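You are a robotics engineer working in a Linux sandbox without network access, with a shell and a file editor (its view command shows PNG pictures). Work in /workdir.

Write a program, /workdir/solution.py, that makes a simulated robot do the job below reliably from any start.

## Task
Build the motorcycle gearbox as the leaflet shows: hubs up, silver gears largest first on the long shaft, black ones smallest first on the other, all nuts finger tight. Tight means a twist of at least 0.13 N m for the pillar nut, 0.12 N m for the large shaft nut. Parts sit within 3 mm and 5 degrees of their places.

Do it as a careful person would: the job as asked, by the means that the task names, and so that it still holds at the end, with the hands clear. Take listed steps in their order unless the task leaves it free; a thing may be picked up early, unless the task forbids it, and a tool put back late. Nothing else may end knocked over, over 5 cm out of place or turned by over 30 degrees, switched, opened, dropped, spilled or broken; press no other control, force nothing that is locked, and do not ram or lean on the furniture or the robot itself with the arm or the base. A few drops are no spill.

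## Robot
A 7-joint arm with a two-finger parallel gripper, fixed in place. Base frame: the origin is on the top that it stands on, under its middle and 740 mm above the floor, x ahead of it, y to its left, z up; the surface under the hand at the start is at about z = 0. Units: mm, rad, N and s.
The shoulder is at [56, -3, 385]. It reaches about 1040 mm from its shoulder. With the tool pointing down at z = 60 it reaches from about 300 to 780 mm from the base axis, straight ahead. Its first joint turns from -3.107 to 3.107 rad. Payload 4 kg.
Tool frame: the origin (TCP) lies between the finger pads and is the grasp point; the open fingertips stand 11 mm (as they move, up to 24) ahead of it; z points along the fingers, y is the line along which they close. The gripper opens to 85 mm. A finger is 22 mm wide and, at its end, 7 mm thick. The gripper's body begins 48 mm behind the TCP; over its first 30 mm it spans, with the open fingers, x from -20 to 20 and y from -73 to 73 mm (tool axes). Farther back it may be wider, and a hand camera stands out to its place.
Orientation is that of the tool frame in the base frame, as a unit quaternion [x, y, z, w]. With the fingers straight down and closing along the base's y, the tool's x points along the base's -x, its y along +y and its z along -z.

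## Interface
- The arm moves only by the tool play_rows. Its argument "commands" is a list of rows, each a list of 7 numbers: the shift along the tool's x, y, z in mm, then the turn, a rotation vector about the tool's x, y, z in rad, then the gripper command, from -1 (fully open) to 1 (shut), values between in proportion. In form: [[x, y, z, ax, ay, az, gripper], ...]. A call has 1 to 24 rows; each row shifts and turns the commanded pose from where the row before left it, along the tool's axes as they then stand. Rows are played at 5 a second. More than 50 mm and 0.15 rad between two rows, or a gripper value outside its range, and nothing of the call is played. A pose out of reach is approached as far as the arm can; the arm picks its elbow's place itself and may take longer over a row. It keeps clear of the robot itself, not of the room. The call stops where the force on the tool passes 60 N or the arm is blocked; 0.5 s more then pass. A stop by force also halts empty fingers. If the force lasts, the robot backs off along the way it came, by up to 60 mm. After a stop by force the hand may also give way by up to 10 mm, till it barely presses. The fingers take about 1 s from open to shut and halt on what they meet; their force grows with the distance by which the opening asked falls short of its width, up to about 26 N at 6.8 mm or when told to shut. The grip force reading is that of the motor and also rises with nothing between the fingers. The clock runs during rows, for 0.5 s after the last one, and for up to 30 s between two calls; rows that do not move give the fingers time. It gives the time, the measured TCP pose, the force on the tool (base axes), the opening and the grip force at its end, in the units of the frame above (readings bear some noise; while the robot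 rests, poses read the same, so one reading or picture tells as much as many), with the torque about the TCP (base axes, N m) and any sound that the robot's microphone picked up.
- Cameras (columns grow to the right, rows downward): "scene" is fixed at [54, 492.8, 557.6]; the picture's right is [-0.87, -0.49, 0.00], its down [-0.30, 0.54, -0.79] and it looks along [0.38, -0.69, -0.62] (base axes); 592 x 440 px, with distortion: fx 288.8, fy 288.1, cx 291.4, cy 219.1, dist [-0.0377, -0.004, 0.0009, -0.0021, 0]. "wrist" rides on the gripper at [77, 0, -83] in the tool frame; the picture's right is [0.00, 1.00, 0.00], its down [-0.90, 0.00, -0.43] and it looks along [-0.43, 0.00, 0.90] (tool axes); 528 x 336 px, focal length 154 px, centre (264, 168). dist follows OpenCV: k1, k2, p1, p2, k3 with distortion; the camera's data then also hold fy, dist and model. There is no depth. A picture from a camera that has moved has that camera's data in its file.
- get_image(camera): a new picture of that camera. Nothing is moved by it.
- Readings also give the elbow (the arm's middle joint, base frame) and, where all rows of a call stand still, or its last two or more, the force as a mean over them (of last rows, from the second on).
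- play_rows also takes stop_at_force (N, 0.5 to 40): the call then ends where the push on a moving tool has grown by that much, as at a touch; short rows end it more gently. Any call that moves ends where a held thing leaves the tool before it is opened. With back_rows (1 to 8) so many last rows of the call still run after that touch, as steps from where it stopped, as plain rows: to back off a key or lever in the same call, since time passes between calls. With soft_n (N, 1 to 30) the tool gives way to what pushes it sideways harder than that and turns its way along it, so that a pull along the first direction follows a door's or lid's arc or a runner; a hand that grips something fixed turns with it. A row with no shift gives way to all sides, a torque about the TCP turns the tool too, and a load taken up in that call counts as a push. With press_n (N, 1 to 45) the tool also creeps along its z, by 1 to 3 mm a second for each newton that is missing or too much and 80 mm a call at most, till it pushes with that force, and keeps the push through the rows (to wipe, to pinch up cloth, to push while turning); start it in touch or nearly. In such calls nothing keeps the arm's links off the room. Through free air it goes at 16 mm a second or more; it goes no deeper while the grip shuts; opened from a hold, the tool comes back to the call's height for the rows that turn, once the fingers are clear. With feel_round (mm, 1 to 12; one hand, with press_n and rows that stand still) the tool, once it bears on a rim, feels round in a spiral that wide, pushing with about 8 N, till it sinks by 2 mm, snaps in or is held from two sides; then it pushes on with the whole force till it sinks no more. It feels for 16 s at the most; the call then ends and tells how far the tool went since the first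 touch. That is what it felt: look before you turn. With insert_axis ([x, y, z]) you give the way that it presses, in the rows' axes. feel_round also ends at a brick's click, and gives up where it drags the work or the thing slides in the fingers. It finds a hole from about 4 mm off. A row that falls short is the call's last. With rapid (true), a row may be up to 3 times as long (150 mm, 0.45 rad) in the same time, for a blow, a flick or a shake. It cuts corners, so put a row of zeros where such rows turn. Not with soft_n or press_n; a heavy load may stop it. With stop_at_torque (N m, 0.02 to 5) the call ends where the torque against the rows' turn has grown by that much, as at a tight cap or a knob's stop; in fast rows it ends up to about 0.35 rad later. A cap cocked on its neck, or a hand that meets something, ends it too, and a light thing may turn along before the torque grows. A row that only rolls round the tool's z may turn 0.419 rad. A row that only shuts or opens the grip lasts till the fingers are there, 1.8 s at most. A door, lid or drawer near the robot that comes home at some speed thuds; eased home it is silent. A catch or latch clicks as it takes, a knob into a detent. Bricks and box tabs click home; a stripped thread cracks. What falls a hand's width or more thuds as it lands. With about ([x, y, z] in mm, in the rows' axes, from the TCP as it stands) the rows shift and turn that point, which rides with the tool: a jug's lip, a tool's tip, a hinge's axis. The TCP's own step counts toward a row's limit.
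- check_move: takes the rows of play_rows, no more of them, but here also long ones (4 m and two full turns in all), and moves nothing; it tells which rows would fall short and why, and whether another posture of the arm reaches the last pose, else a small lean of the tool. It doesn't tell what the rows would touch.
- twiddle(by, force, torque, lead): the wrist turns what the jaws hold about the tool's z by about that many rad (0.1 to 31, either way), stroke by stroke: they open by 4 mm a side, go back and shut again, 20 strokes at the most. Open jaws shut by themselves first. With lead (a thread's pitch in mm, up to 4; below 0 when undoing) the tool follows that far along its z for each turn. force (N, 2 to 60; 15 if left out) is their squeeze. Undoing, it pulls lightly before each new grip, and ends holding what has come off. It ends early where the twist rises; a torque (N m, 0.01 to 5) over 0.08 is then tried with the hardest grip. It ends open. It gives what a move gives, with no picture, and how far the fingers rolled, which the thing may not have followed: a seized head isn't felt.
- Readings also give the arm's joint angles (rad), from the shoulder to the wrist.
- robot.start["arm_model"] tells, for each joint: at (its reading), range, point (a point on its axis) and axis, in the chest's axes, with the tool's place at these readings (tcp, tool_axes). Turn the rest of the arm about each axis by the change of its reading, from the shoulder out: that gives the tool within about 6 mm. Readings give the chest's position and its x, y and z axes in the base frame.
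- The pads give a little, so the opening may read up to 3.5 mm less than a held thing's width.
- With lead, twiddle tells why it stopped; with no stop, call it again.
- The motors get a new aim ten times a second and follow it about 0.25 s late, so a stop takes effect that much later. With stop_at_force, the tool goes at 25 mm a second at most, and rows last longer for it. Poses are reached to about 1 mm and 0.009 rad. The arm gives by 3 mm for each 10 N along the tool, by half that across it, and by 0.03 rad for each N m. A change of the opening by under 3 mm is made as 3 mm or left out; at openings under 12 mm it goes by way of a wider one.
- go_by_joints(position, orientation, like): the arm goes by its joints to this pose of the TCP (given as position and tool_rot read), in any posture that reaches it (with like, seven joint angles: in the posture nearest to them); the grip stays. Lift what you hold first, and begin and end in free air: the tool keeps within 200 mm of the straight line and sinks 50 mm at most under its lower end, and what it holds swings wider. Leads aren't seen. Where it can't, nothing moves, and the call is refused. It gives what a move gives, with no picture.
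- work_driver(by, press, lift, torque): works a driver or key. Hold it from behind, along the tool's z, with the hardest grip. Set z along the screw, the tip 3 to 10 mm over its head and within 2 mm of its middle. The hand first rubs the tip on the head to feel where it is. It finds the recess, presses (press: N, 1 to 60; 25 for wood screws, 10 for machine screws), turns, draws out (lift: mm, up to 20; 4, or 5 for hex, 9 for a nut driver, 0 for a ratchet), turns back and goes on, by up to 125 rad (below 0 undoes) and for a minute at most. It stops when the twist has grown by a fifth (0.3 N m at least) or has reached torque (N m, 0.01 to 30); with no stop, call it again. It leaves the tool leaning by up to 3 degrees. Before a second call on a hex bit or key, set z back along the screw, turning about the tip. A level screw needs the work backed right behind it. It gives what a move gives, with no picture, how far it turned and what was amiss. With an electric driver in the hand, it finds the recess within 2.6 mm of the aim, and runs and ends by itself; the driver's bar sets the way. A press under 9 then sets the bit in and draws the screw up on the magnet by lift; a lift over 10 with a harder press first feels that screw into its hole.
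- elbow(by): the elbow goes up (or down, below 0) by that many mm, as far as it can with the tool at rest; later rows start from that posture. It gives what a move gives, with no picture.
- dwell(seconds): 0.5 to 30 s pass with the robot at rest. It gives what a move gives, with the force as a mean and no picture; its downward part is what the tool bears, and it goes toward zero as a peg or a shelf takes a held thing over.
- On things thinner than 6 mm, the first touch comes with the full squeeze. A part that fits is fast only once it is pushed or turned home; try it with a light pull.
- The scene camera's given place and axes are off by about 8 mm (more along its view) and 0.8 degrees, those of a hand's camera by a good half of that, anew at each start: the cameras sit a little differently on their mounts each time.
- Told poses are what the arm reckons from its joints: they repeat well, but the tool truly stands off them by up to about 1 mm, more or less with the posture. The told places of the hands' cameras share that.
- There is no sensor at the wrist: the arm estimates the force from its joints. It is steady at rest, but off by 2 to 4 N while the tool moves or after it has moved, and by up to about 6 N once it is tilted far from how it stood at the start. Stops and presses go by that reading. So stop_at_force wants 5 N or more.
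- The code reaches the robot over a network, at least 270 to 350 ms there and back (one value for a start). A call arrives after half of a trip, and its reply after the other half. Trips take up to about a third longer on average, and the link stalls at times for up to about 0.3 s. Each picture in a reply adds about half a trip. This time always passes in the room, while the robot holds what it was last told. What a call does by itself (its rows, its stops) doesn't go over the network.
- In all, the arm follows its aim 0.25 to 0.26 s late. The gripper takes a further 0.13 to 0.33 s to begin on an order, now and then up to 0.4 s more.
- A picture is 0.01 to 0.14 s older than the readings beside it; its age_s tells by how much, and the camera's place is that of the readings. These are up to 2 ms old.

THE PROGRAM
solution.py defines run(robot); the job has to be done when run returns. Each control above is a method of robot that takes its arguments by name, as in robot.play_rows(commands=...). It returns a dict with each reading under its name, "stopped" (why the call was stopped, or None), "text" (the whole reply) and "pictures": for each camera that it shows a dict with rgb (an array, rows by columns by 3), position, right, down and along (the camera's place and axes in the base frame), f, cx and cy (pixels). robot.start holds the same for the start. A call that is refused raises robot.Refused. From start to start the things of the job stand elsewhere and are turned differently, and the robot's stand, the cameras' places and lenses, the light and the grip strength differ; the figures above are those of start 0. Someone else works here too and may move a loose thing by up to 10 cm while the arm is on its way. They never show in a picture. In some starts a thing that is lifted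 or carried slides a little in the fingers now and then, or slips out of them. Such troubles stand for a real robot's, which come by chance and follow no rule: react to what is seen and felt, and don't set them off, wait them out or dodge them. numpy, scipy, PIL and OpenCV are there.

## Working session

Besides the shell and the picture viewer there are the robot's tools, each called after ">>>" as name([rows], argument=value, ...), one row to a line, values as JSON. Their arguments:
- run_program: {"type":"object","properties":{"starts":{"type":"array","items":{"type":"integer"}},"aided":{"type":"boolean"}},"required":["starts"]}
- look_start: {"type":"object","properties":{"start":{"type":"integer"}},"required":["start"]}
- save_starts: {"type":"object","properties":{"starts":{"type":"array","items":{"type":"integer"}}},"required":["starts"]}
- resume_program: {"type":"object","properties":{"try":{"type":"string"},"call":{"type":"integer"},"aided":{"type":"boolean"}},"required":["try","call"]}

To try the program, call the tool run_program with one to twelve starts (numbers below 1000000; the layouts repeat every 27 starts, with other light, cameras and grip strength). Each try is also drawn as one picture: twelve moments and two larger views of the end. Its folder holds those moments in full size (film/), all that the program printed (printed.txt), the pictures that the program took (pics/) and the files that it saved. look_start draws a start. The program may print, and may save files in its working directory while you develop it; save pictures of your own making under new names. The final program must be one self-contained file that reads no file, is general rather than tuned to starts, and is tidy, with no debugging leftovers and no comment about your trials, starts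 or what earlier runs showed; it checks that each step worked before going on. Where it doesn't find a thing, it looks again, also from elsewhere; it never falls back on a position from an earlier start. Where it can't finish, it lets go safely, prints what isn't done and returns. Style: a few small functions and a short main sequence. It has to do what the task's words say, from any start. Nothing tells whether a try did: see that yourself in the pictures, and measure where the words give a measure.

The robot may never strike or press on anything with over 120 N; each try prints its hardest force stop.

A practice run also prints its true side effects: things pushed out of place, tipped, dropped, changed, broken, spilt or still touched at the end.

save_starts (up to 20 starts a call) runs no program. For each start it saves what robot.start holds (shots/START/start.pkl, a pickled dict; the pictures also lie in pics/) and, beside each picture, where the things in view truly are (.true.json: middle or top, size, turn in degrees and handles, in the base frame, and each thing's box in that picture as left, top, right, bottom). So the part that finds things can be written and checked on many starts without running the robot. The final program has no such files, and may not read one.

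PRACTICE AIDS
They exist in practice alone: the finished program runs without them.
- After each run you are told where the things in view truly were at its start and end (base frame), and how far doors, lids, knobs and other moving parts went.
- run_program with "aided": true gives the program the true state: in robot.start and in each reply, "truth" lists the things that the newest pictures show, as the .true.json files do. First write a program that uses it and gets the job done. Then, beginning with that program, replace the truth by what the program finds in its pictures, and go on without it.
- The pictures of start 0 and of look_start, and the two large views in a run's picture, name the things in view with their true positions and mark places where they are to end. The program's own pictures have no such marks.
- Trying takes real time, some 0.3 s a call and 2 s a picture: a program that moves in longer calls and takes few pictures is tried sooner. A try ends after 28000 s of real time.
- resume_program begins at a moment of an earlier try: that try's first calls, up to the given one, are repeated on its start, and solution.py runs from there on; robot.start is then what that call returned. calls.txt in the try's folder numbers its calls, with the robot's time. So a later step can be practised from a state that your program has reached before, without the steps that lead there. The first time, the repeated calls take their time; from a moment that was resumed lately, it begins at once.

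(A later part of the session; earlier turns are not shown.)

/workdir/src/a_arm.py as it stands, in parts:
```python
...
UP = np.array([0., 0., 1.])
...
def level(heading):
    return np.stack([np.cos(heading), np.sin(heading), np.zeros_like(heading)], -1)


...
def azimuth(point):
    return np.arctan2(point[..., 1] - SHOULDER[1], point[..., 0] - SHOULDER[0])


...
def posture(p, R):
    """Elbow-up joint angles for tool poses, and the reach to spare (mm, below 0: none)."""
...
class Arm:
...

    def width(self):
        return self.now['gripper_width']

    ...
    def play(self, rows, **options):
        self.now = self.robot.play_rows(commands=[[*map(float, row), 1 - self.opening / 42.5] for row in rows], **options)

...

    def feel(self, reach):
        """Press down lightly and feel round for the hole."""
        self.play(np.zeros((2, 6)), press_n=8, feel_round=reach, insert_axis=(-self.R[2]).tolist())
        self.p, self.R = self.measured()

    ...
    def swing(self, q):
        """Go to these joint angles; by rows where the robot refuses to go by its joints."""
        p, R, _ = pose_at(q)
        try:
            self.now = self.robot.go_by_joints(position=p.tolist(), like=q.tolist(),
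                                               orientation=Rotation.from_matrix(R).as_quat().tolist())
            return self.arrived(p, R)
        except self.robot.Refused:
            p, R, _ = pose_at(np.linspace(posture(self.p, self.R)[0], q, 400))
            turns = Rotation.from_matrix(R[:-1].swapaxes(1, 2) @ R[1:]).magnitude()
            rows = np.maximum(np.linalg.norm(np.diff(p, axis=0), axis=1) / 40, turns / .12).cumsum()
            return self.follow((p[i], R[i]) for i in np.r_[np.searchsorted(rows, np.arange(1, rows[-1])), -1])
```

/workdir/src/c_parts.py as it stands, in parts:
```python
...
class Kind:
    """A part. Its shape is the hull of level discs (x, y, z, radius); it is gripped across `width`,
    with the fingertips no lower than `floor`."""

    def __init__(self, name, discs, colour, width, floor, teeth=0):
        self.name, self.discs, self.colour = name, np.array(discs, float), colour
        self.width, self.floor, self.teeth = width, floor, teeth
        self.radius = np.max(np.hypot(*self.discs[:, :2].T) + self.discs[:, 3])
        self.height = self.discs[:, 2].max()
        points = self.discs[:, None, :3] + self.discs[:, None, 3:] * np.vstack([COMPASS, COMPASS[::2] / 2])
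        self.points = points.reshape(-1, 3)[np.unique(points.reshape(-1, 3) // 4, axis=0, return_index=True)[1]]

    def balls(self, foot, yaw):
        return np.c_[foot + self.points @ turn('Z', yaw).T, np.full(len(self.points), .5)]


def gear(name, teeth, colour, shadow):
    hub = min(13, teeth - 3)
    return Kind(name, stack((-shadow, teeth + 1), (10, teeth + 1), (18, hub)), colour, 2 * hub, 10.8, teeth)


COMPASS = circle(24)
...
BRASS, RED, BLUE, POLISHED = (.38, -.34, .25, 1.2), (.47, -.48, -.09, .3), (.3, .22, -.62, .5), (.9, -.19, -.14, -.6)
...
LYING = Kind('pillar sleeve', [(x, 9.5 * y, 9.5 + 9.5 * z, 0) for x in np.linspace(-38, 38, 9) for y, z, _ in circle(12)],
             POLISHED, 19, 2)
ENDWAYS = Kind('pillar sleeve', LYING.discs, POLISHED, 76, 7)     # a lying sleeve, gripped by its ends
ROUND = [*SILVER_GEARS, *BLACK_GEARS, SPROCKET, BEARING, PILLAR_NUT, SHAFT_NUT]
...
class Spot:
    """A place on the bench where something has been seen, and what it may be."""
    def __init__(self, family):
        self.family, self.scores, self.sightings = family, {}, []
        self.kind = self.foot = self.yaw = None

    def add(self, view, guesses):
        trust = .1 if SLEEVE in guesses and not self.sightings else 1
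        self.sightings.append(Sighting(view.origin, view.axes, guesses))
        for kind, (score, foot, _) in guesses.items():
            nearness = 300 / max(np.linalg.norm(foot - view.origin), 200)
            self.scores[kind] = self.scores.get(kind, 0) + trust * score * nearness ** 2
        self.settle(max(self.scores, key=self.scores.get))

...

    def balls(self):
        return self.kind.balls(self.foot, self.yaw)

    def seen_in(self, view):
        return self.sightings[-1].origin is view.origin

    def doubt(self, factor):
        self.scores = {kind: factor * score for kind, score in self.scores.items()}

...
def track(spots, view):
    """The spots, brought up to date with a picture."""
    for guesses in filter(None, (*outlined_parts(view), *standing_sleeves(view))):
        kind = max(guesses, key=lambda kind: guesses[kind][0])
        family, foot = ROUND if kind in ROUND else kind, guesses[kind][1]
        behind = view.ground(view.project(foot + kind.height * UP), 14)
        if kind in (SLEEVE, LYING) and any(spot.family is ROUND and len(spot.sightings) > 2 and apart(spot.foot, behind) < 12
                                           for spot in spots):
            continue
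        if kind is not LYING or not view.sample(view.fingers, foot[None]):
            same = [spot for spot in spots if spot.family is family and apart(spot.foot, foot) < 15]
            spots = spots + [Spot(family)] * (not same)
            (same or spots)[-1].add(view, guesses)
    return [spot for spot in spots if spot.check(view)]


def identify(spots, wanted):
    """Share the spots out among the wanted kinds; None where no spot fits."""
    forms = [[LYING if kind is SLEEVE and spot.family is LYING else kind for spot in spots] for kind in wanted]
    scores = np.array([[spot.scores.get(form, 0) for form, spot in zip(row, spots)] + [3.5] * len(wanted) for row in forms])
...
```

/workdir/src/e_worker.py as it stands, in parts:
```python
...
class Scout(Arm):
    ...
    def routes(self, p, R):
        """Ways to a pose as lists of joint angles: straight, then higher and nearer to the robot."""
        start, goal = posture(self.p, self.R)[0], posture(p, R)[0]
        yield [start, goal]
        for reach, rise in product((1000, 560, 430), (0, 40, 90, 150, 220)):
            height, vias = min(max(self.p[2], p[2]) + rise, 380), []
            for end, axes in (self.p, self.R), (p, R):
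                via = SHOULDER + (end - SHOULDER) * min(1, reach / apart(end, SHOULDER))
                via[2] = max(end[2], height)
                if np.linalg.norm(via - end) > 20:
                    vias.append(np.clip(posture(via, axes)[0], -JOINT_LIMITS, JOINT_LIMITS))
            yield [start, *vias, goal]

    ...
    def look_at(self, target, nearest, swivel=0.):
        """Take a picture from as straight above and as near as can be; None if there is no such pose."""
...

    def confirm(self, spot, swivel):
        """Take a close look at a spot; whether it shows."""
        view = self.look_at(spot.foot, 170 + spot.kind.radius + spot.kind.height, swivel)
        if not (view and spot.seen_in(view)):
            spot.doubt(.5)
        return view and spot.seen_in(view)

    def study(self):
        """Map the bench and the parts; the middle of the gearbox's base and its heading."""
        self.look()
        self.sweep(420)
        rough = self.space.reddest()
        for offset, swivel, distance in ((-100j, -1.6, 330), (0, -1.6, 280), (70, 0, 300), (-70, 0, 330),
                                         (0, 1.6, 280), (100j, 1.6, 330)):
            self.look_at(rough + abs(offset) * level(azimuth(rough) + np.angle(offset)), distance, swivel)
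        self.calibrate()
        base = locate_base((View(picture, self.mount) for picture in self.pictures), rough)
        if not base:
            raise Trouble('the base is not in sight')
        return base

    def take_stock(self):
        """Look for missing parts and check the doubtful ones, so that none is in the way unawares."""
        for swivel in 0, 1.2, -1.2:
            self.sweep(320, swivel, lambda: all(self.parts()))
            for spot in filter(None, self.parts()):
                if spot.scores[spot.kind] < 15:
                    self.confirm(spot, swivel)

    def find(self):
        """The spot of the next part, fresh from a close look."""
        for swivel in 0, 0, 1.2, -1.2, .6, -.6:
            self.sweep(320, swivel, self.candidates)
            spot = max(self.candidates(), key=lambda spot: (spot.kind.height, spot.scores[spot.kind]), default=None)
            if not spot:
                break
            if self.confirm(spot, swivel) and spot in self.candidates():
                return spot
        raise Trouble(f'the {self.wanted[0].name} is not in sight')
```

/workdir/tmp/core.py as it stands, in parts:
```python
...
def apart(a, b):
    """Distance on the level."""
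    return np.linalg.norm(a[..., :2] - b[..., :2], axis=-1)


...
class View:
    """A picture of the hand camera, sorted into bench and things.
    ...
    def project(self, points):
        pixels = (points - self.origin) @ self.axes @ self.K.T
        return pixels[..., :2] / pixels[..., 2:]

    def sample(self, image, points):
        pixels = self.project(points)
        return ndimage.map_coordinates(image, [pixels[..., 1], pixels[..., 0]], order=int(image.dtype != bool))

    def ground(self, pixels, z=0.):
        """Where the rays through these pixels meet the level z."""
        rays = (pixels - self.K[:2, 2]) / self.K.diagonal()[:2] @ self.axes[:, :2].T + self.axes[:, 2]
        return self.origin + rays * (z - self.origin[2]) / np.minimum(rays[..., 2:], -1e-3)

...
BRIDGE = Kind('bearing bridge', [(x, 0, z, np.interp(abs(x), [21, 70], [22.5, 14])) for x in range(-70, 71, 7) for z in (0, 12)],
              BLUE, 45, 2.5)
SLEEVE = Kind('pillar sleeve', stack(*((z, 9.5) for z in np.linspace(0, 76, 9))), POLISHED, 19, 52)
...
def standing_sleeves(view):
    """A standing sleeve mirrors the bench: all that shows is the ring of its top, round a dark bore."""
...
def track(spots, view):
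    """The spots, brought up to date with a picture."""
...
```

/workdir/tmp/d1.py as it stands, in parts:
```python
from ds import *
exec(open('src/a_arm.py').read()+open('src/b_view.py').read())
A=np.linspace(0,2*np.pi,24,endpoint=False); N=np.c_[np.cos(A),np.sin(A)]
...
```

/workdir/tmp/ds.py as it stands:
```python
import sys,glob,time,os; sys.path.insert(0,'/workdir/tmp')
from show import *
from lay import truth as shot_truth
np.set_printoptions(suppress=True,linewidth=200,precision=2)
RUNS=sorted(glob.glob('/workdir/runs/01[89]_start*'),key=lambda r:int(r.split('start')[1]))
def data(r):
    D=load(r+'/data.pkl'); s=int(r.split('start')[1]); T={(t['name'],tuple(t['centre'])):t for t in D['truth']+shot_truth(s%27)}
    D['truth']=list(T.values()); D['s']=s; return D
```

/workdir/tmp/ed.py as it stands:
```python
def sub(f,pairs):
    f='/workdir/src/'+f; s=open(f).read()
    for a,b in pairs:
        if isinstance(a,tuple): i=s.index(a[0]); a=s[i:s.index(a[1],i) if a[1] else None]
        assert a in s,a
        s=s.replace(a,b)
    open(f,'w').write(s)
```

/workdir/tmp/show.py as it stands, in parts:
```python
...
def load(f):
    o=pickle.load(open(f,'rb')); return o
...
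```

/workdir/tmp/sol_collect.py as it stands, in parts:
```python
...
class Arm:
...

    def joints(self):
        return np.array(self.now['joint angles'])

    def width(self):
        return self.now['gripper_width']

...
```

```bash
cd /workdir/runs; grep PARTS 022_start159/log.txt | cut -c1-1200; sed -n '/fit large shaft/,$p' 022_start159/log.txt | grep -v -E "travel" | cut -c1-160 | head -40; sed -n '/fit pillar nut@70/,$p' 021_start135/log.txt | grep -E "fit |take|TROUBLE|find|left the" | cut -c1-200 | head -30
```

```text
 PARTS [250.8 100.1   0. ] 270.0068972770172 [ 1.4 -2.2  9.2  4.5 -1.7  2.4] <largest silver gear [ 419.3 -188.7    0. ] y-61 s44 n12> <smallest black gear [203.  259.7   0. ] y-80 s67 n10> <large silver gear [211.3 -91.4   0. ] y41 s28 n6> <small black gear [263.8 499.    0. ] y70 s41 n9> <small silver gear [ 322.8 -207.6    0. ] y20 s46 n13> <large black gear [270.8 431.5   0. ] y80 s52 n10> <smallest silver gear [ 202.1 -361.5    0. ] y14 s38 n9> <largest black gear [514. 422.   0.] y-38 s33 n8> <pillar sleeve [144.6 277.8   0. ] y0 s33 n4> <pillar sleeve [159.5 410.7   0. ] y0 s23 n3> <bearing bridge [366.1 278.1   0. ] y-86 s60 n10> <shaft bearing [384.4 -41.5   0. ] y-85 s41 n10> <shaft bearing [  77.5 -258.     0. ] y-46 s24 n7> <pillar nut [258.5 263.5   0. ] y82 s95 n14> <pillar nut [ 362.5 -293.1    0. ] y16 s36 n12> <front sprocket [303.5 -84.5   0. ] y-57 s41 n9> <large shaft nut [ 132.7 -124.3    0. ] y15 s21 n6>
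 fit large shaft nut@21 [call 796 t=1584 pic 58]
   look_at [ 132.2 -125.1    0. ] 194.00 0 [call 796 t=1584 pic 58]
   look_at [ 132.2 -125.1    0. ] 194.00 0 [call 799 t=1591 pic 59]
   look_at [ 132.2 -125.1    0. ] 194.00 1.20 [call 801 t=1592 pic 60]
   look_at [ 132.2 -125.1    0. ] 194.00 -1.20 [call 803 t=1608 pic 61]
   look_at [ 252. -176.    0.] 320 0.60 [call 805 t=1625 pic 62]
   look_at [ 132.2 -125.1    0. ] 194.00 0.60 [call 807 t=1638 pic 63]
   look_at [ 132.2 -125.1    0. ] 194.00 -0.60 [call 809 t=1643 pic 64]
   TROUBLE the large shaft nut is not in sight
 withdraw  [call 811 t=1659 pic 65]
 fit large shaft nut@21 [call 811 t=1659 pic 65]
   look_at [ 252. -176.    0.] 320 0 [call 811 t=1659 pic 65]
   look_at [ 132.2 -125.1    0. ] 194.00 0 [call 813 t=1668 pic 66]
   look_at [ 132.2 -125.1    0. ] 194.00 0 [call 815 t=1677 pic 67]
   look_at [ 260. -168.    0.] 320 1.20 [call 817 t=1678 pic 68]
   look_at [ 132.2 -125.1    0. ] 194.00 1.20 [call 819 t=1692 pic 69]
   look_at [ 132.2 -125.1    0. ] 194.00 -1.20 [call 821 t=1696 pic 70]
   look_at [ 252. -176.    0.] 320 0.60 [call 823 t=1713 pic 71]
   look_at [ 132.2 -125.1    0. ] 194.00 0.60 [call 825 t=1726 pic 72]
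   look_at [ 132.2 -125.1    0. ] 194.00 -0.60 [call 827 t=1731 pic 73]
   TROUBLE the large shaft nut is not in sight
 withdraw  [call 829 t=1747 pic 74]
 fit large shaft nut@21 [call 829 t=1747 pic 74]
   look_at [ 252. -176.    0.] 320 0 [call 829 t=1747 pic 74]
   look_at [ 132.2 -125.1    0. ] 194.00 0 [call 831 t=1756 pic 75]
   look_at [ 132.2 -125.1    0. ] 194.00 0 [call 833 t=1765 pic 76]
   look_at [ 260. -168.    0.] 320 1.20 [call 835 t=1766 pic 77]
   look_at [ 132.2 -125.1    0. ] 194.00 1.20 [call 837 t=1780 pic 78]
   look_at [ 132.2 -125.1    0. ] 194.00 -1.20 [call 839 t=1784 pic 79]
   look_at [ 252. -176.    0.] 320 0.60 [call 841 t=1801 pic 80]
   look_at [ 132.2 -125.1    0. ] 194.00 0.60 [call 843 t=1814 pic 81]
   look_at [ 132.2 -125.1    0. ] 194.00 -0.60 [call 845 t=1819 pic 82]
   TROUBLE the large shaft nut is not in sight
 withdraw  [call 847 t=1835 pic 83]
 fit large shaft nut@21 [call 847 t=1835 pic 83]
   look_at [ 252. -176.    0.] 320 0 [call 847 t=1835 pic 83]
   look_at [ 132.2 -125.1    0. ] 194.00 0 [call 849 t=1844 pic 84]
   look_at [ 132.2 -125.1    0. ] 194.00 0 [call 851 t=1853 pic 85]
   look_at [ 260. -168.    0.] 320 1.20 [call 853 t=1855 pic 86]
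   look_at [ 132.2 -125.1    0. ] 194.00 1.20 [call 855 t=1868 pic 87]
 fit pillar nut@70 [call 295 t=688 pic 54]
  find -> <pillar nut [ 627.4 -443.1    0. ] y-70 s164 n15>
  take <pillar nut [ 627.4 -443.1    0. ] y-70 s164 n15> (gap 8.4 h-40 l0 z0.0) [call 308 t=722 pic 57]
   TROUBLE the pillar nut is no longer where it was
 fit pillar nut@70 [call 312 t=731 pic 58]
  find -> <pillar nut [ 627.4 -443.1    0. ] y83 s214 n17>
  take <pillar nut [ 627.4 -443.1    0. ] y83 s214 n17> (gap 8.5 h323 l0 z0.0) [call 322 t=759 pic 60]
   TROUBLE the pillar nut is not on its post
 fit pillar nut@70 [call 341 t=811 pic 61]
  find -> <pillar nut [217.  320.8   0. ] y-67 s72 n7>
  take <pillar nut [217.  320.8   0. ] y-67 s72 n7> (gap 14.6 h-37 l0 z0.0) [call 346 t=822 pic 62]
   TROUBLE the pillar nut is no longer where it was
 fit pillar nut@70 [call 350 t=832 pic 63]
  find -> <pillar nut [216.9 320.7   0. ] y-75 s191 n17>
  take <pillar nut [216.9 320.7   0. ] y-75 s191 n17> (gap 12.1 h-30 l0 z0.0) [call 389 t=916 pic 79]
   TROUBLE the pillar nut does not go on
 fit pillar nut@70 [call 414 t=1024 pic 80]
  find -> <pillar nut [217.2 321.9   0. ] y-74 s35 n3>
  take <pillar nut [217.2 321.9   0. ] y-74 s35 n3> (gap 12.0 h-29 l0 z0.0) [call 424 t=1048 pic 84]
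   TROUBLE the pillar nut is no longer where it was
 fit pillar nut@70 [call 428 t=1058 pic 85]
  find -> <pillar nut [217.4 321.9   0. ] y-80 s97 n7>
  take <pillar nut [217.4 321.9   0. ] y-80 s97 n7> (gap 14.1 h-35 l0 z0.0) [call 434 t=1071 pic 88]
   TROUBLE the pillar nut does not go on
    . 455 0r  p=[268.8 308.2 235.4] F=[ 0.4 -0.1 -0.7] Mz=-0.08 w=0.0 q3=0.0 heard: thud stopped: the held thing left the tool; the commanded pose is now the measured one
    TROUBLE a move was cut short
```

```bash
cd /workdir; python - <<'E'
import pickle,numpy as np,cv2
from PIL import Image
ims=[]
for run,idx in (('022_start157',(43,46,51)),('022_start159',(58,60,61))):
  P=pickle.load(open(f'/workdir/runs/{run}/pics.pkl','rb'))
  for i in idx:
    im=P[i]['rgb'][30:210,174:354].astype('f4'); im=(255*(im/255)**.6).astype('u1')
    im=cv2.resize(im,None,fx=3,fy=3,interpolation=cv2.INTER_CUBIC).copy(); cv2.putText(im,str(i),(5,20),0,.7,(255,255,0),2); ims.append(im)
Image.fromarray(np.vstack([np.hstack(ims[:3]),np.hstack(ims[3:])])).save('tmp/m.png')
E
```

```text
(no output)
```

View /workdir/tmp/m.png

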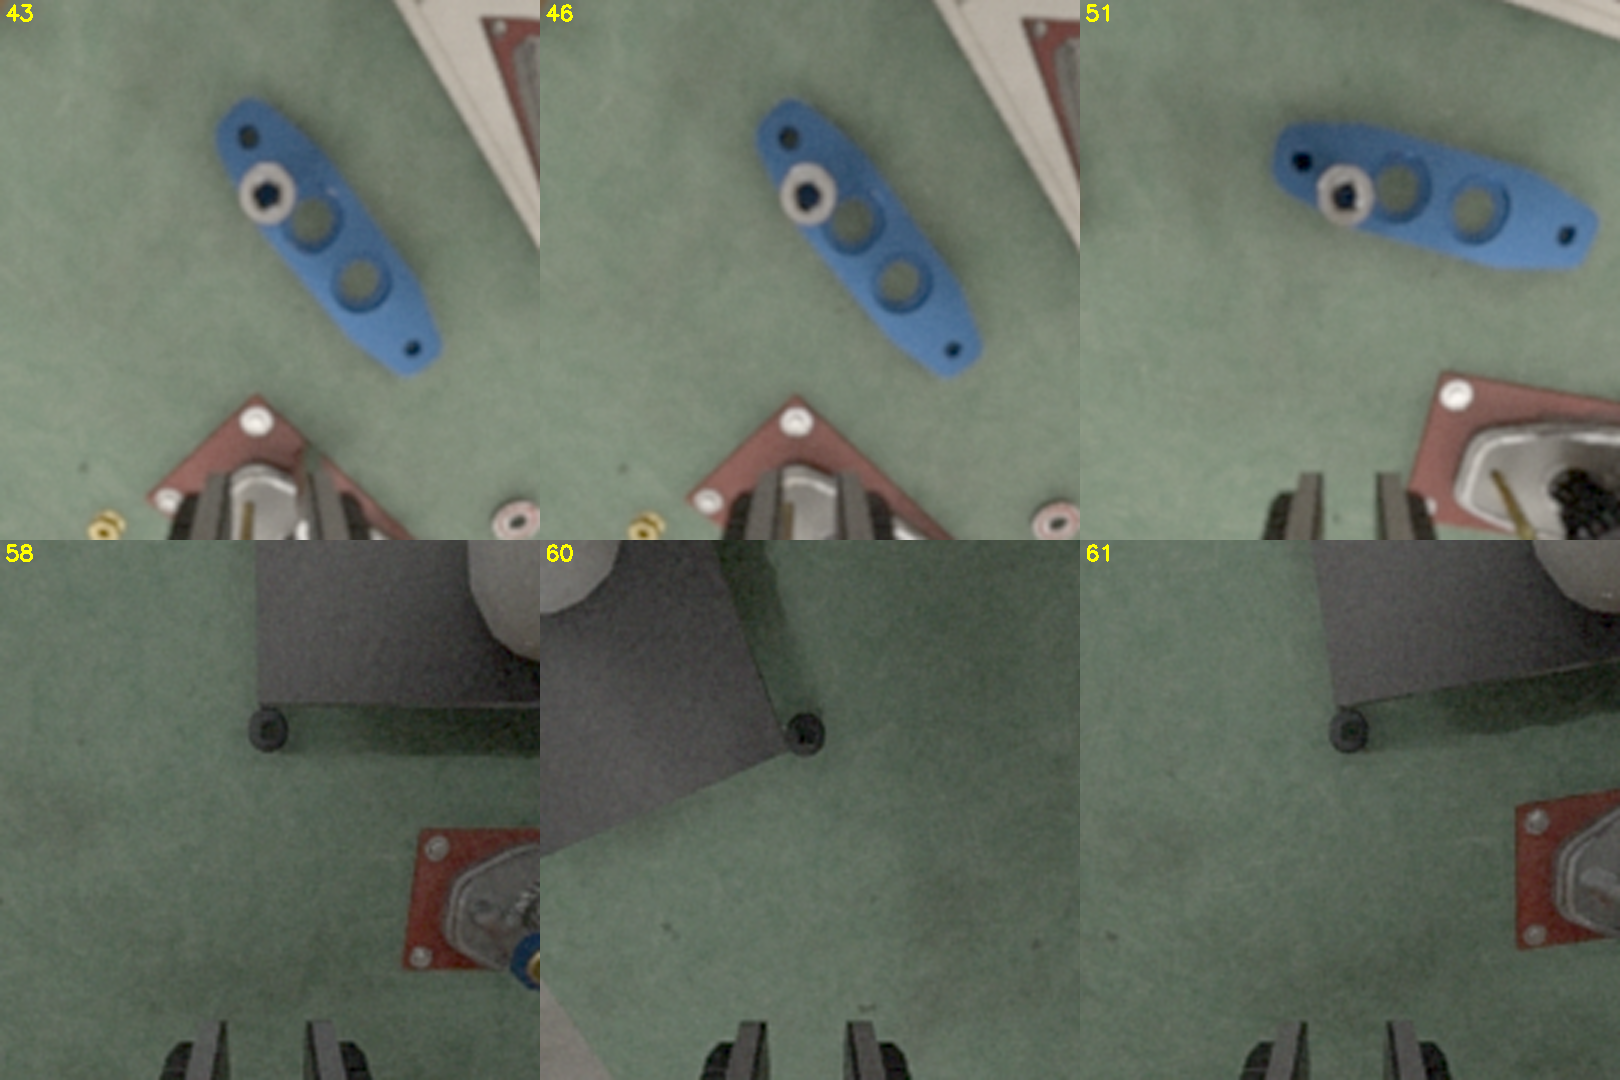

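```bash
cd /workdir/runs; for s in 139 141 148 159; do echo == $s; awk '/way_to_screw/{printf "\n%s :", $0} /stroke ->/{printf " %s/%s", $3,$4} /crack|click/{print "SOUND", $0}' 022_start$s/log.txt; echo; done; sed -n '/screw large shaft/,$p' 022_start141/log.txt | tail -32 | cut -c1-200
```

```text
== 139

   way_to_screw -> (gap 2.5 h0 l-15 z1.0) : 1.05/0.13 1.05/0.18 1.05/0.03 1.05/-0.08 1.05/-0.14 1.05/-0.01 1.05/-0.18 1.05/0.07 1.05/-0.00 1.05/-0.12 1.05/0.02 1.05/0.20 1.05/-0.07 1.05/-0.21 1.13/-0.09 1.05/-0.21 1.05/-0.01 1.05/0.03 1.05/-0.02 1.05/-0.00 1.05/-0.02 1.05/-0.00 0.92/-0.03 0.61/0.03 1.21/-0.01 1.05/0.02 1.05/0.01 1.05/-0.10 1.05/-0.04 1.05/0.15 1.05/0.12 1.05/-0.02 1.05/0.04 1.05/-0.13 1.05/-0.02 0.83/0.28
   way_to_screw -> (gap 2.5 h45 l0 z3.1) : 3.14/0.01 3.14/0.08 3.14/0.03 0.91/0.09 3.14/-0.17 3.14/-0.22 3.14/-0.03 3.14/0.18 3.14/0.04 3.14/0.12 3.14/-0.01 3.14/0.08 3.14/0.07 0.82/0.06 0.26/0.33
   way_to_screw -> (gap 2.8 h30 l-8 z2.1) : 2.09/0.12 2.09/0.00 2.10/0.03 2.09/0.00 2.48/0.02 2.09/-0.06 2.09/-0.02 2.09/0.01 2.69/0.01 2.09/0.00 2.09/0.03 2.09/0.01 2.10/0.08 2.09/0.03 2.09/0.02 2.30/0.11 2.09/0.00 1.11/0.03 2.09/0.02 0.74/0.22 0.79/0.23
== 141

   way_to_screw -> (gap 2.5 h45 l-15 z1.0) : 1.05/-0.02 1.05/0.08 1.05/0.03 1.05/0.03 1.05/0.11 1.05/0.17 1.05/0.01 1.05/-0.03 1.05/-0.03 1.05/0.03 1.05/0.03 1.05/-0.11 1.05/0.02 1.05/-0.01 1.05/0.02 1.05/0.01 1.05/0.05 1.05/0.09 1.05/-0.02 1.05/-0.03 1.05/-0.02 1.05/0.07 1.05/-0.00 1.05/0.05 1.05/0.01 1.05/-0.01 1.05/0.04 1.05/0.03 1.05/-0.01 1.05/0.06 1.05/0.03 1.05/0.02 1.05/0.02 1.05/-0.01 1.05/0.01 1.05/0.00 0.71/0.38
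   way_to_screw -> (gap 2.5 h75 l0 z3.1) : 3.14/0.00 3.14/0.10 3.14/0.02 3.14/0.02 3.14/0.02 3.14/-0.04 3.14/0.01 3.14/-0.01 3.14/0.02 3.14/0.02 0.98/0.08 3.14/0.02 3.66/0.01 1.54/0.04 3.14/0.15 3.14/0.13 1.00/0.25
   way_to_screw -> (gap 2.5 h60 l-15 z1.0) : 1.05/0.02 1.05/0.00 1.05/0.00 1.05/-0.07 1.05/0.02 1.05/0.03 1.05/0.07 1.05/0.05 1.05/-0.09 1.05/0.03 1.05/0.02 1.05/0.02 1.05/0.02 1.05/0.02 1.05/0.03 1.05/0.02 1.05/-0.01 1.05/0.02 1.05/0.02 1.05/0.00 1.05/0.03 1.05/0.03 1.05/0.02 1.05/0.01 1.05/0.02 1.05/0.02 1.05/0.09 1.05/-0.01 1.05/0.03 1.05/0.01 1.05/-0.07 1.05/-0.06 1.05/-0.03 1.05/0.00 1.05/0.02 0.93/0.19 1.05/0.39
== 148

   way_to_screw -> (gap 2.5 h30 l0 z3.1) : 3.14/0.02 3.14/-0.02 3.14/0.05 3.14/-0.02 3.14/0.00 3.14/0.00 3.14/0.01 3.14/0.07 3.14/-0.01 1.21/-0.00 3.14/0.01 1.18/0.03 3.12/0.02 2.46/-0.10 0.63/0.21 1.75/0.26
   way_to_screw -> (gap 2.5 h45 l0 z3.1) : 3.14/0.03 1.14/0.03 3.48/0.02 3.14/-0.03 3.14/0.01 3.14/0.00 3.14/-0.03 3.14/0.00 1.27/0.03 3.14/0.01 3.14/0.02 3.14/0.02 3.14/-0.05 1.96/0.23
   way_to_screw -> (gap 2.5 h30 l0 z3.1) : 3.14/0.03 3.14/0.03 3.14/0.08 3.14/0.00 3.14/0.13 3.14/0.06 0.82/-0.01 3.14/-0.05 3.14/0.05 3.14/0.10 3.14/-0.02 3.33/0.05 2.61/0.39
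== 159

   way_to_screw -> (gap 2.5 h45 l-15 z1.0) : 1.05/-0.03 1.27/0.03 1.05/-0.05 1.05/-0.00 0.72/0.01 1.05/-0.03 1.05/0.05 1.05/0.04 1.05/0.01 1.05/0.01 1.42/-0.02 1.05/-0.04 1.51/0.02 1.05/-0.05 1.05/-0.02 1.05/-0.01 1.05/-0.04 1.56/0.05 1.05/-0.02 1.05/0.06 1.05/0.06 1.01/-0.04 1.05/-0.11 1.05/-0.00 0.89/-0.00 1.05/0.11 1.05/0.17 1.05/-0.00 1.05/-0.01 1.05/0.02 1.05/-0.07 1.05/-0.01 1.05/0.02 1.05/-0.00 1.05/-0.02 0.50/0.09 0.57/0.11 0.63/0.13 1.37/0.11 0.12/0.25
   way_to_screw -> (gap 2.5 h90 l0 z3.1) : 3.14/0.10 3.14/0.04 3.14/0.21 1.61/-0.02 1.53/-0.01 1.33/0.02 3.14/0.04 3.14/0.02 3.14/0.00 2.38/0.02 3.14/0.05 3.14/0.06 3.14/-0.04 1.05/-0.01 2.74/0.35
   stroke -> 1.05 0.00
   . 765 9r  p=[249.4  79.1 154.5] F=[-1.4  0.1  0.4] Mz=-0.01 w=34.1 q3=-0.1 
    torque -> -0.01
    . 766 1r  p=[249.7  78.8 154.5] F=[ 0.1 -0.7  0.2] Mz=0.07 w=22.0 q3=-0.1 
    . 767 8r {'stop_at_torque': 0.25} p=[249.7  79.  154.3] F=[ 1.5 -0.5  0.1] Mz=0.02 w=22.0 q3=-0.1 
    torque -> 0.02
    . 768 1r  p=[249.7  78.9 154.2] F=[-0.5  3.5  0. ] Mz=0.0 w=34.3 q3=-0.1 
    torque -> -0.00
   stroke -> 1.05 0.02
   . 769 9r  p=[248.6  79.7 154.7] F=[0.5 0.5 0.4] Mz=-0.09 w=34.3 q3=-0.1 
    torque -> -0.09
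    . 770 1r  p=[249.9  79.2 154.7] F=[ 2.9 -1.4  1. ] Mz=-0.03 w=22.0 q3=-0.1 
    . 771 8r {'stop_at_torque': 0.25} p=[249.8  79.2 154.5] F=[-1.7  1.1  1.5] Mz=-0.1 w=22.0 q3=-0.1 stopped in row 8: the torque grew by the amount asked; the commanded pose is now the measured one
    . 772 1r  p=[249.7  79.1 154.5] F=[-1.6  1.7  2.3] Mz=0.22 w=22.0 q3=-0.1 
    torque -> 0.22
    torque -> 0.22
    . 773 1r  p=[249.7  79.1 154.5] F=[-1.6  1.4  2. ] Mz=0.03 w=34.3 q3=-0.1 
    torque -> 0.03
   stroke -> 0.93 0.19
   . 774 8r  p=[248.7  79.  153.7] F=[0.5 1.4 1.1] Mz=-0.07 w=34.3 q3=-0.1 
    torque -> -0.07
    . 775 1r  p=[249.8  78.5 154. ] F=[ 3.  -1.2  0.6] Mz=0.08 w=23.1 q3=-0.1 
    . 776 8r {'stop_at_torque': 0.25} p=[249.   78.9 153.9] F=[ 0.9 -1.6  0. ] Mz=0.31 w=22.9 q3=-0.1 
    torque -> 0.31
    . 777 1r  p=[249.   78.9 153.9] F=[ 0.4  1.3 -0.1] Mz=-0.08 w=34.1 q3=-0.1 
    torque -> -0.08
   stroke -> 1.05 0.39
 DONE large shaft nut@21 []
 withdraw  [call 777 t=1738 pic 55]
  . 778 2r  p=[248.7  79.4 195.3] F=[0.1 1.9 1.2] Mz=-0.03 w=34.1 q3=-0.1 
 . 779 3r  p=[248.7  79.4 280. ] F=[0.5 1.7 1.2] Mz=0.11 w=34.1 q3=-0.1 
 END cpu 56.757655598
```

```bash
cd /workdir; cat > tmp/e1.py <<'E'
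import sys,pickle; sys.path.insert(0,'/workdir/tmp')
from core import *
np.set_printoptions(precision=1,suppress=True,linewidth=200)
P=pickle.load(open('/workdir/runs/022_start157/pics.pkl','rb'))
m=np.array([0.8,-0.3,0.8,6.,-2.8,-0.4]); spots=[]
for i,p in enumerate(P[:52]):
    v=View(p,m); spots=track(spots,v)
    g=[(round(g[SLEEVE][0],1),g[SLEEVE][1]) for g in standing_sleeves(v) if apart(g[SLEEVE][1],np.array([550,1]))<30]
    print(i,g,[(s.kind.name,s.foot,round(s.scores[s.kind],1),len(s.sightings)) for s in spots if apart(s.foot,np.array([550,1]))<40 and s.kind is not BRIDGE])
E
OMP_NUM_THREADS=1 python tmp/e1.py | cut -c1-330 | sed -n '1,22p;43,52p'
```

```text
0 [] []
1 [] []
2 [(np.float64(7.2), array([554.2,   6.1,   0. ]))] [('pillar sleeve', array([554.2,   6.1,   0. ]), np.float64(0.3), 1)]
3 [(np.float64(12.0), array([555.2,  -4.7,   0. ]))] [('pillar sleeve', array([548.5,   2.4,  12. ]), np.float64(4.5), 2)]
4 [] [('pillar sleeve', array([548.5,   2.4,  12. ]), np.float64(4.5), 2)]
5 [(np.float64(1.2), array([549.7,  -0.3,   0. ]))] [('pillar sleeve', array([548.5,   2.4,  12. ]), np.float64(5.1), 3), ('smallest silver gear', array([541.3,  -4. ,   0. ]), np.float64(2.6), 1)]
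6 [] [('pillar sleeve', array([548.5,   2.4,  12. ]), np.float64(5.1), 3), ('smallest silver gear', array([541.3,  -4. ,   0. ]), np.float64(2.6), 1)]
7 [] [('pillar sleeve', array([548.5,   2.4,  12. ]), np.float64(5.1), 3), ('smallest silver gear', array([541.3,  -4. ,   0. ]), np.float64(2.6), 1)]
8 [(np.float64(9.1), array([549.5,   8.1,   0. ]))] [('pillar sleeve', array([548.5,   2.4,  12. ]), np.float64(8.5), 4), ('smallest silver gear', array([541.3,  -4. ,   0. ]), np.float64(2.3), 1)]
9 [] [('pillar sleeve', array([548.5,   2.4,  12. ]), np.float64(8.5), 4), ('smallest silver gear', array([541.3,  -4. ,   0. ]), np.float64(2.3), 1)]
10 [] [('pillar sleeve', array([548.5,   2.4,  12. ]), np.float64(8.5), 4), ('smallest silver gear', array([541.3,  -4. ,   0. ]), np.float64(2.3), 1)]
11 [] [('pillar sleeve', array([548.5,   2.4,  12. ]), np.float64(8.5), 4), ('smallest silver gear', array([541.3,  -4. ,   0. ]), np.float64(2.3), 1)]
12 [] [('pillar sleeve', array([548.5,   2.4,  12. ]), np.float64(8.5), 4), ('smallest silver gear', array([541.3,  -4. ,   0. ]), np.float64(2.3), 1)]
13 [] [('pillar sleeve', array([548.5,   2.4,  12. ]), np.float64(8.5), 4), ('smallest silver gear', array([541.3,  -4. ,   0. ]), np.float64(2.3), 1)]
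14 [] [('pillar sleeve', array([548.5,   2.4,  12. ]), np.float64(8.5), 4), ('smallest silver gear', array([541.3,  -4. ,   0. ]), np.float64(2.3), 1)]
15 [] [('pillar sleeve', array([548.5,   2.4,  12. ]), np.float64(8.5), 4), ('smallest silver gear', array([541.3,  -4. ,   0. ]), np.float64(2.3), 1)]
16 [] [('pillar sleeve', array([548.5,   2.4,  12. ]), np.float64(8.5), 4), ('smallest silver gear', array([541.3,  -4. ,   0. ]), np.float64(2.3), 1)]
17 [] [('pillar sleeve', array([548.5,   2.4,  12. ]), np.float64(8.5), 4), ('smallest silver gear', array([541.3,  -4. ,   0. ]), np.float64(1.9), 1)]
18 [(np.float64(3.2), array([550.6,   0.5,   0. ]))] [('pillar sleeve', array([550.5,   0.5,   6. ]), np.float64(12.5), 5), ('smallest silver gear', array([548.1,   1.2,   0. ]), np.float64(7.4), 2)]
19 [(np.float64(4.2), array([551.2,   1.1,   0. ]))] [('pillar sleeve', array([550.5,   0.5,   6. ]), np.float64(8.8), 5), ('smallest silver gear', array([548.3,   1.2,   0. ]), np.float64(7.9), 3)]
20 [] [('pillar sleeve', array([550.5,   0.5,   6. ]), np.float64(8.8), 5), ('smallest silver gear', array([548.3,   1.2,   0. ]), np.float64(7.9), 3)]
21 [] [('pillar sleeve', array([550.5,   0.5,   6. ]), np.float64(8.8), 5), ('smallest silver gear', array([548.3,   1.2,   0. ]), np.float64(7.9), 3)]
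42 [(np.float64(11.2), array([546.7, -10.3,   0. ]))] [('pillar sleeve', array([550.2,   1. ,  12. ]), np.float64(85.5), 10), ('smallest silver gear', array([548.3,   1.2,   0. ]), np.float64(1.0), 3)]
43 [(np.float64(4.2), array([550.6,   1. ,   0. ]))] [('pillar sleeve', array([550.2,   1. ,  12. ]), np.float64(59.9), 10), ('smallest silver gear', array([548.9,   2.3,   0. ]), np.float64(2.2), 4)]
44 [] [('pillar sleeve', array([550.2,   1. ,  12. ]), np.float64(59.9), 10), ('smallest silver gear', array([548.9,   2.3,   0. ]), np.float64(2.2), 4)]
45 [] [('pillar sleeve', array([550.2,   1. ,  12. ]), np.float64(59.9), 10), ('smallest silver gear', array([548.9,   2.3,   0. ]), np.float64(2.2), 4)]
46 [(np.float64(4.2), array([550.6,   0.9,   0. ]))] [('pillar sleeve', array([550.2,   1. ,  12. ]), np.float64(41.9), 10), ('smallest silver gear', array([548.5,   1.1,   0. ]), np.float64(2.5), 5)]
47 [] [('pillar sleeve', array([550.2,   1. ,  12. ]), np.float64(41.9), 10), ('smallest silver gear', array([548.5,   1.1,   0. ]), np.float64(2.5), 5)]
48 [] [('pillar sleeve', array([550.2,   1. ,  12. ]), np.float64(41.9), 10), ('smallest silver gear', array([548.5,   1.1,   0. ]), np.float64(2.5), 5)]
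49 [] [('pillar sleeve', array([550.2,   1. ,  12. ]), np.float64(41.9), 10), ('smallest silver gear', array([548.5,   1.1,   0. ]), np.float64(2.5), 5)]
50 [] [('pillar sleeve', array([550.2,   1. ,  12. ]), np.float64(41.9), 10), ('smallest silver gear', array([548.5,   1.1,   0. ]), np.float64(2.5), 5)]
51 [(np.float64(3.2), array([550.9,   1.3,   0. ]))] [('pillar sleeve', array([550.2,   1. ,  12. ]), np.float64(29.3), 10), ('smallest silver gear', array([548.2,   1.5,   0. ]), np.float64(7.4), 6)]
```

```bash
cd /workdir/tmp; cp -r ../src ../tmp/src_022; python - <<'E'
from ed import sub
sub('a_arm.py',[
("""    def width(self):
""","""    def joints(self):
        return np.array(self.now['joint angles'])

    def width(self):
"""),
("np.linspace(posture(self.p, self.R)[0], q, 400)","np.linspace(self.joints(), q, 400)"),
("""    def feel(self, reach):
        \"\"\"Press down lightly and feel round for the hole.\"\"\"
        self.play(np.zeros((2, 6)), press_n=8,""","""    def feel(self, reach, force):
        \"\"\"Press down lightly and feel round for the hole.\"\"\"
        self.play(np.zeros((2, 6)), press_n=force,"""),
])
sub('c_parts.py',[
("""with the fingertips no lower than `floor`.\"\"\"

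    def __init__(self, name, discs, colour, width, floor, teeth=0):
        self.name, self.discs, self.colour = name, np.array(discs, float), colour
        self.width, self.floor, self.teeth = width, floor, teeth""",
"""with the fingertips no lower than `floor` and `beyond` its middle.\"\"\"

    def __init__(self, name, discs, colour, width, floor, teeth=0, beyond=0):
        self.name, self.discs, self.colour = name, np.array(discs, float), colour
        self.width, self.floor, self.teeth, self.beyond = width, floor, teeth, beyond"""),
("""np.full(len(self.points), .5)]

""","""np.full(len(self.points), .5)]

    def upturned(self):
        \"\"\"The same part lying on its hub, to be gripped by the rim.\"\"\"
        discs = self.discs * [1, 1, -1, 1] + [0, 0, self.height, 0]
        return Kind(self.name, discs.clip(0, [0, 0, self.height, 99]), self.colour, 2 * self.radius, 2.5, beyond=6)

"""),
("             POLISHED, 19, 2)","             POLISHED, 19, 2, beyond=-12)"),
("""        self.kind = self.foot = self.yaw = None
""","""        self.kind = self.foot = self.yaw = None
        self.failed_grips = 0
"""),
("""    def balls(self):
        return self.kind.balls(self.foot, self.yaw)
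""","""    def score(self):
        return self.scores[self.kind]

    def balls(self):
        return self.kind.balls(self.foot, self.yaw)
"""),
(("        behind = view.ground(","    return [spot for spot in spots if spot.check"),
"""        same = [spot for spot in spots if spot.family is family and apart(spot.foot, foot) < 15]
        behind = view.ground(view.project(foot + kind.height * UP), 14)
        rival = max((spot.score() for spot in spots if spot.family is ROUND and apart(spot.foot, behind) < 12), default=0)
        if kind in (SLEEVE, LYING) and rival > max([8, *map(Spot.score, same)]):
            continue
        if kind is not LYING or not view.sample(view.fingers, foot[None]):
            spots = spots + [Spot(family)] * (not same)
            (same or spots)[-1].add(view, guesses)
"""),
])
sub('e_worker.py',[
("start, goal = posture(self.p, self.R)[0], posture(p, R)[0]","start, goal = self.joints(), posture(p, R)[0]"),
(("    def confirm(self","    def study"),'''    def confirm(self, spot, swivel, aside=0):
        """Take a close look at a spot, from above or from somewhat aside; whether it shows."""
        aim = spot.foot + aside * level(azimuth(spot.foot) + swivel)
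        view = self.look_at(aim, 170 + spot.kind.radius + spot.kind.height, swivel)
        if not (view and spot.seen_in(view)):
            spot.doubt(.5)
        return view and spot.seen_in(view)

'''),
("spot.scores[spot.kind] < 15","spot.score() < 15"),
("for swivel in 0, 0, 1.2, -1.2, .6, -.6:","for swivel, aside in (0, 0), (0, 70), (1.2, 70), (-1.2, 70), (.6, 0), (-.6, -70):"),
("(spot.kind.height, spot.scores[spot.kind])","(spot.kind.height, spot.score())"),
("self.confirm(spot, swivel) and spot in","self.confirm(spot, swivel, aside) and spot in"),
])
E
cat o1.py
```

```text
from ds import *
exec(open('tmp/core.py').read())
from multiprocessing import Pool
class Fake:
    start=dict(position=[300,0,380],tool_rot=[0,1,0,0])
def one(r):
    D=data(r); F=Fitter(Fake()); t=time.time(); F.mount=np.load(r+'/err.npy')[0]
    for w in D['views']: F.take_in(w['pic'])
    b=np.load(r+'/base.npy'); F.middle,F.yaw=b[:3],b[3]
    F.fixed = np.vstack([STAND, np.c_[F.middle + BASE[:, :3] @ turn('Z', F.yaw).T, BASE[:, 3]]])
    out=f"{D['s']} base r={apart(F.middle,SHOULDER):.0f} walls={len(F.space.walls)} nb={len(F.obstacles())} t={time.time()-t:.0f}"; t=time.time()
    for i,step in enumerate(STEPS):
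        spot=F.parts()[0]
        if not spot: out+=f'\n  missing {step.kind.name}'; F.wanted.pop(0); continue
        take,way=F.plan(step,spot)
        out+=f" |{i}{'L' if spot.kind is LYING else ''} l{np.degrees(take.lean):.0f} d{way.extent-step.seat-step.thread:.0f}"+(f" GAPS {take.gap:.0f},{way.gap:.0f} r={apart(spot.foot,SHOULDER):.0f}" if take.gap<4 or way.gap<2 else '')
        if min(take.gap,way.gap)<-12:
            try: k,t2,(p,R)=F.plan_shift(spot); out+=f' SHIFT {k.width} {t2.gap:.0f} l{np.degrees(t2.lean):.0f} to {p.round()}'
            except Trouble as e: out+=str(e)
        if step.thread: w=F.way_to_screw(step); out+=f" scr l{np.degrees(w.lean):.0f} s{np.degrees(w.extent):.0f} g{w.gap:.0f}"
        F.space.solid[:, F.space.under(spot.balls())] = False; F.spots.remove(spot)
        F.fixed = np.vstack([F.fixed, step.kind.balls(F.post(step, step.seat), F.yaw)]); F.wanted.pop(0)
    return out+f' t={time.time()-t:.0f}'
with Pool(2) as p:
    for o in p.imap(one,[r for r in RUNS if r[-3:] in sys.argv[1:] or len(sys.argv)<2]): print(o,flush=True)
```

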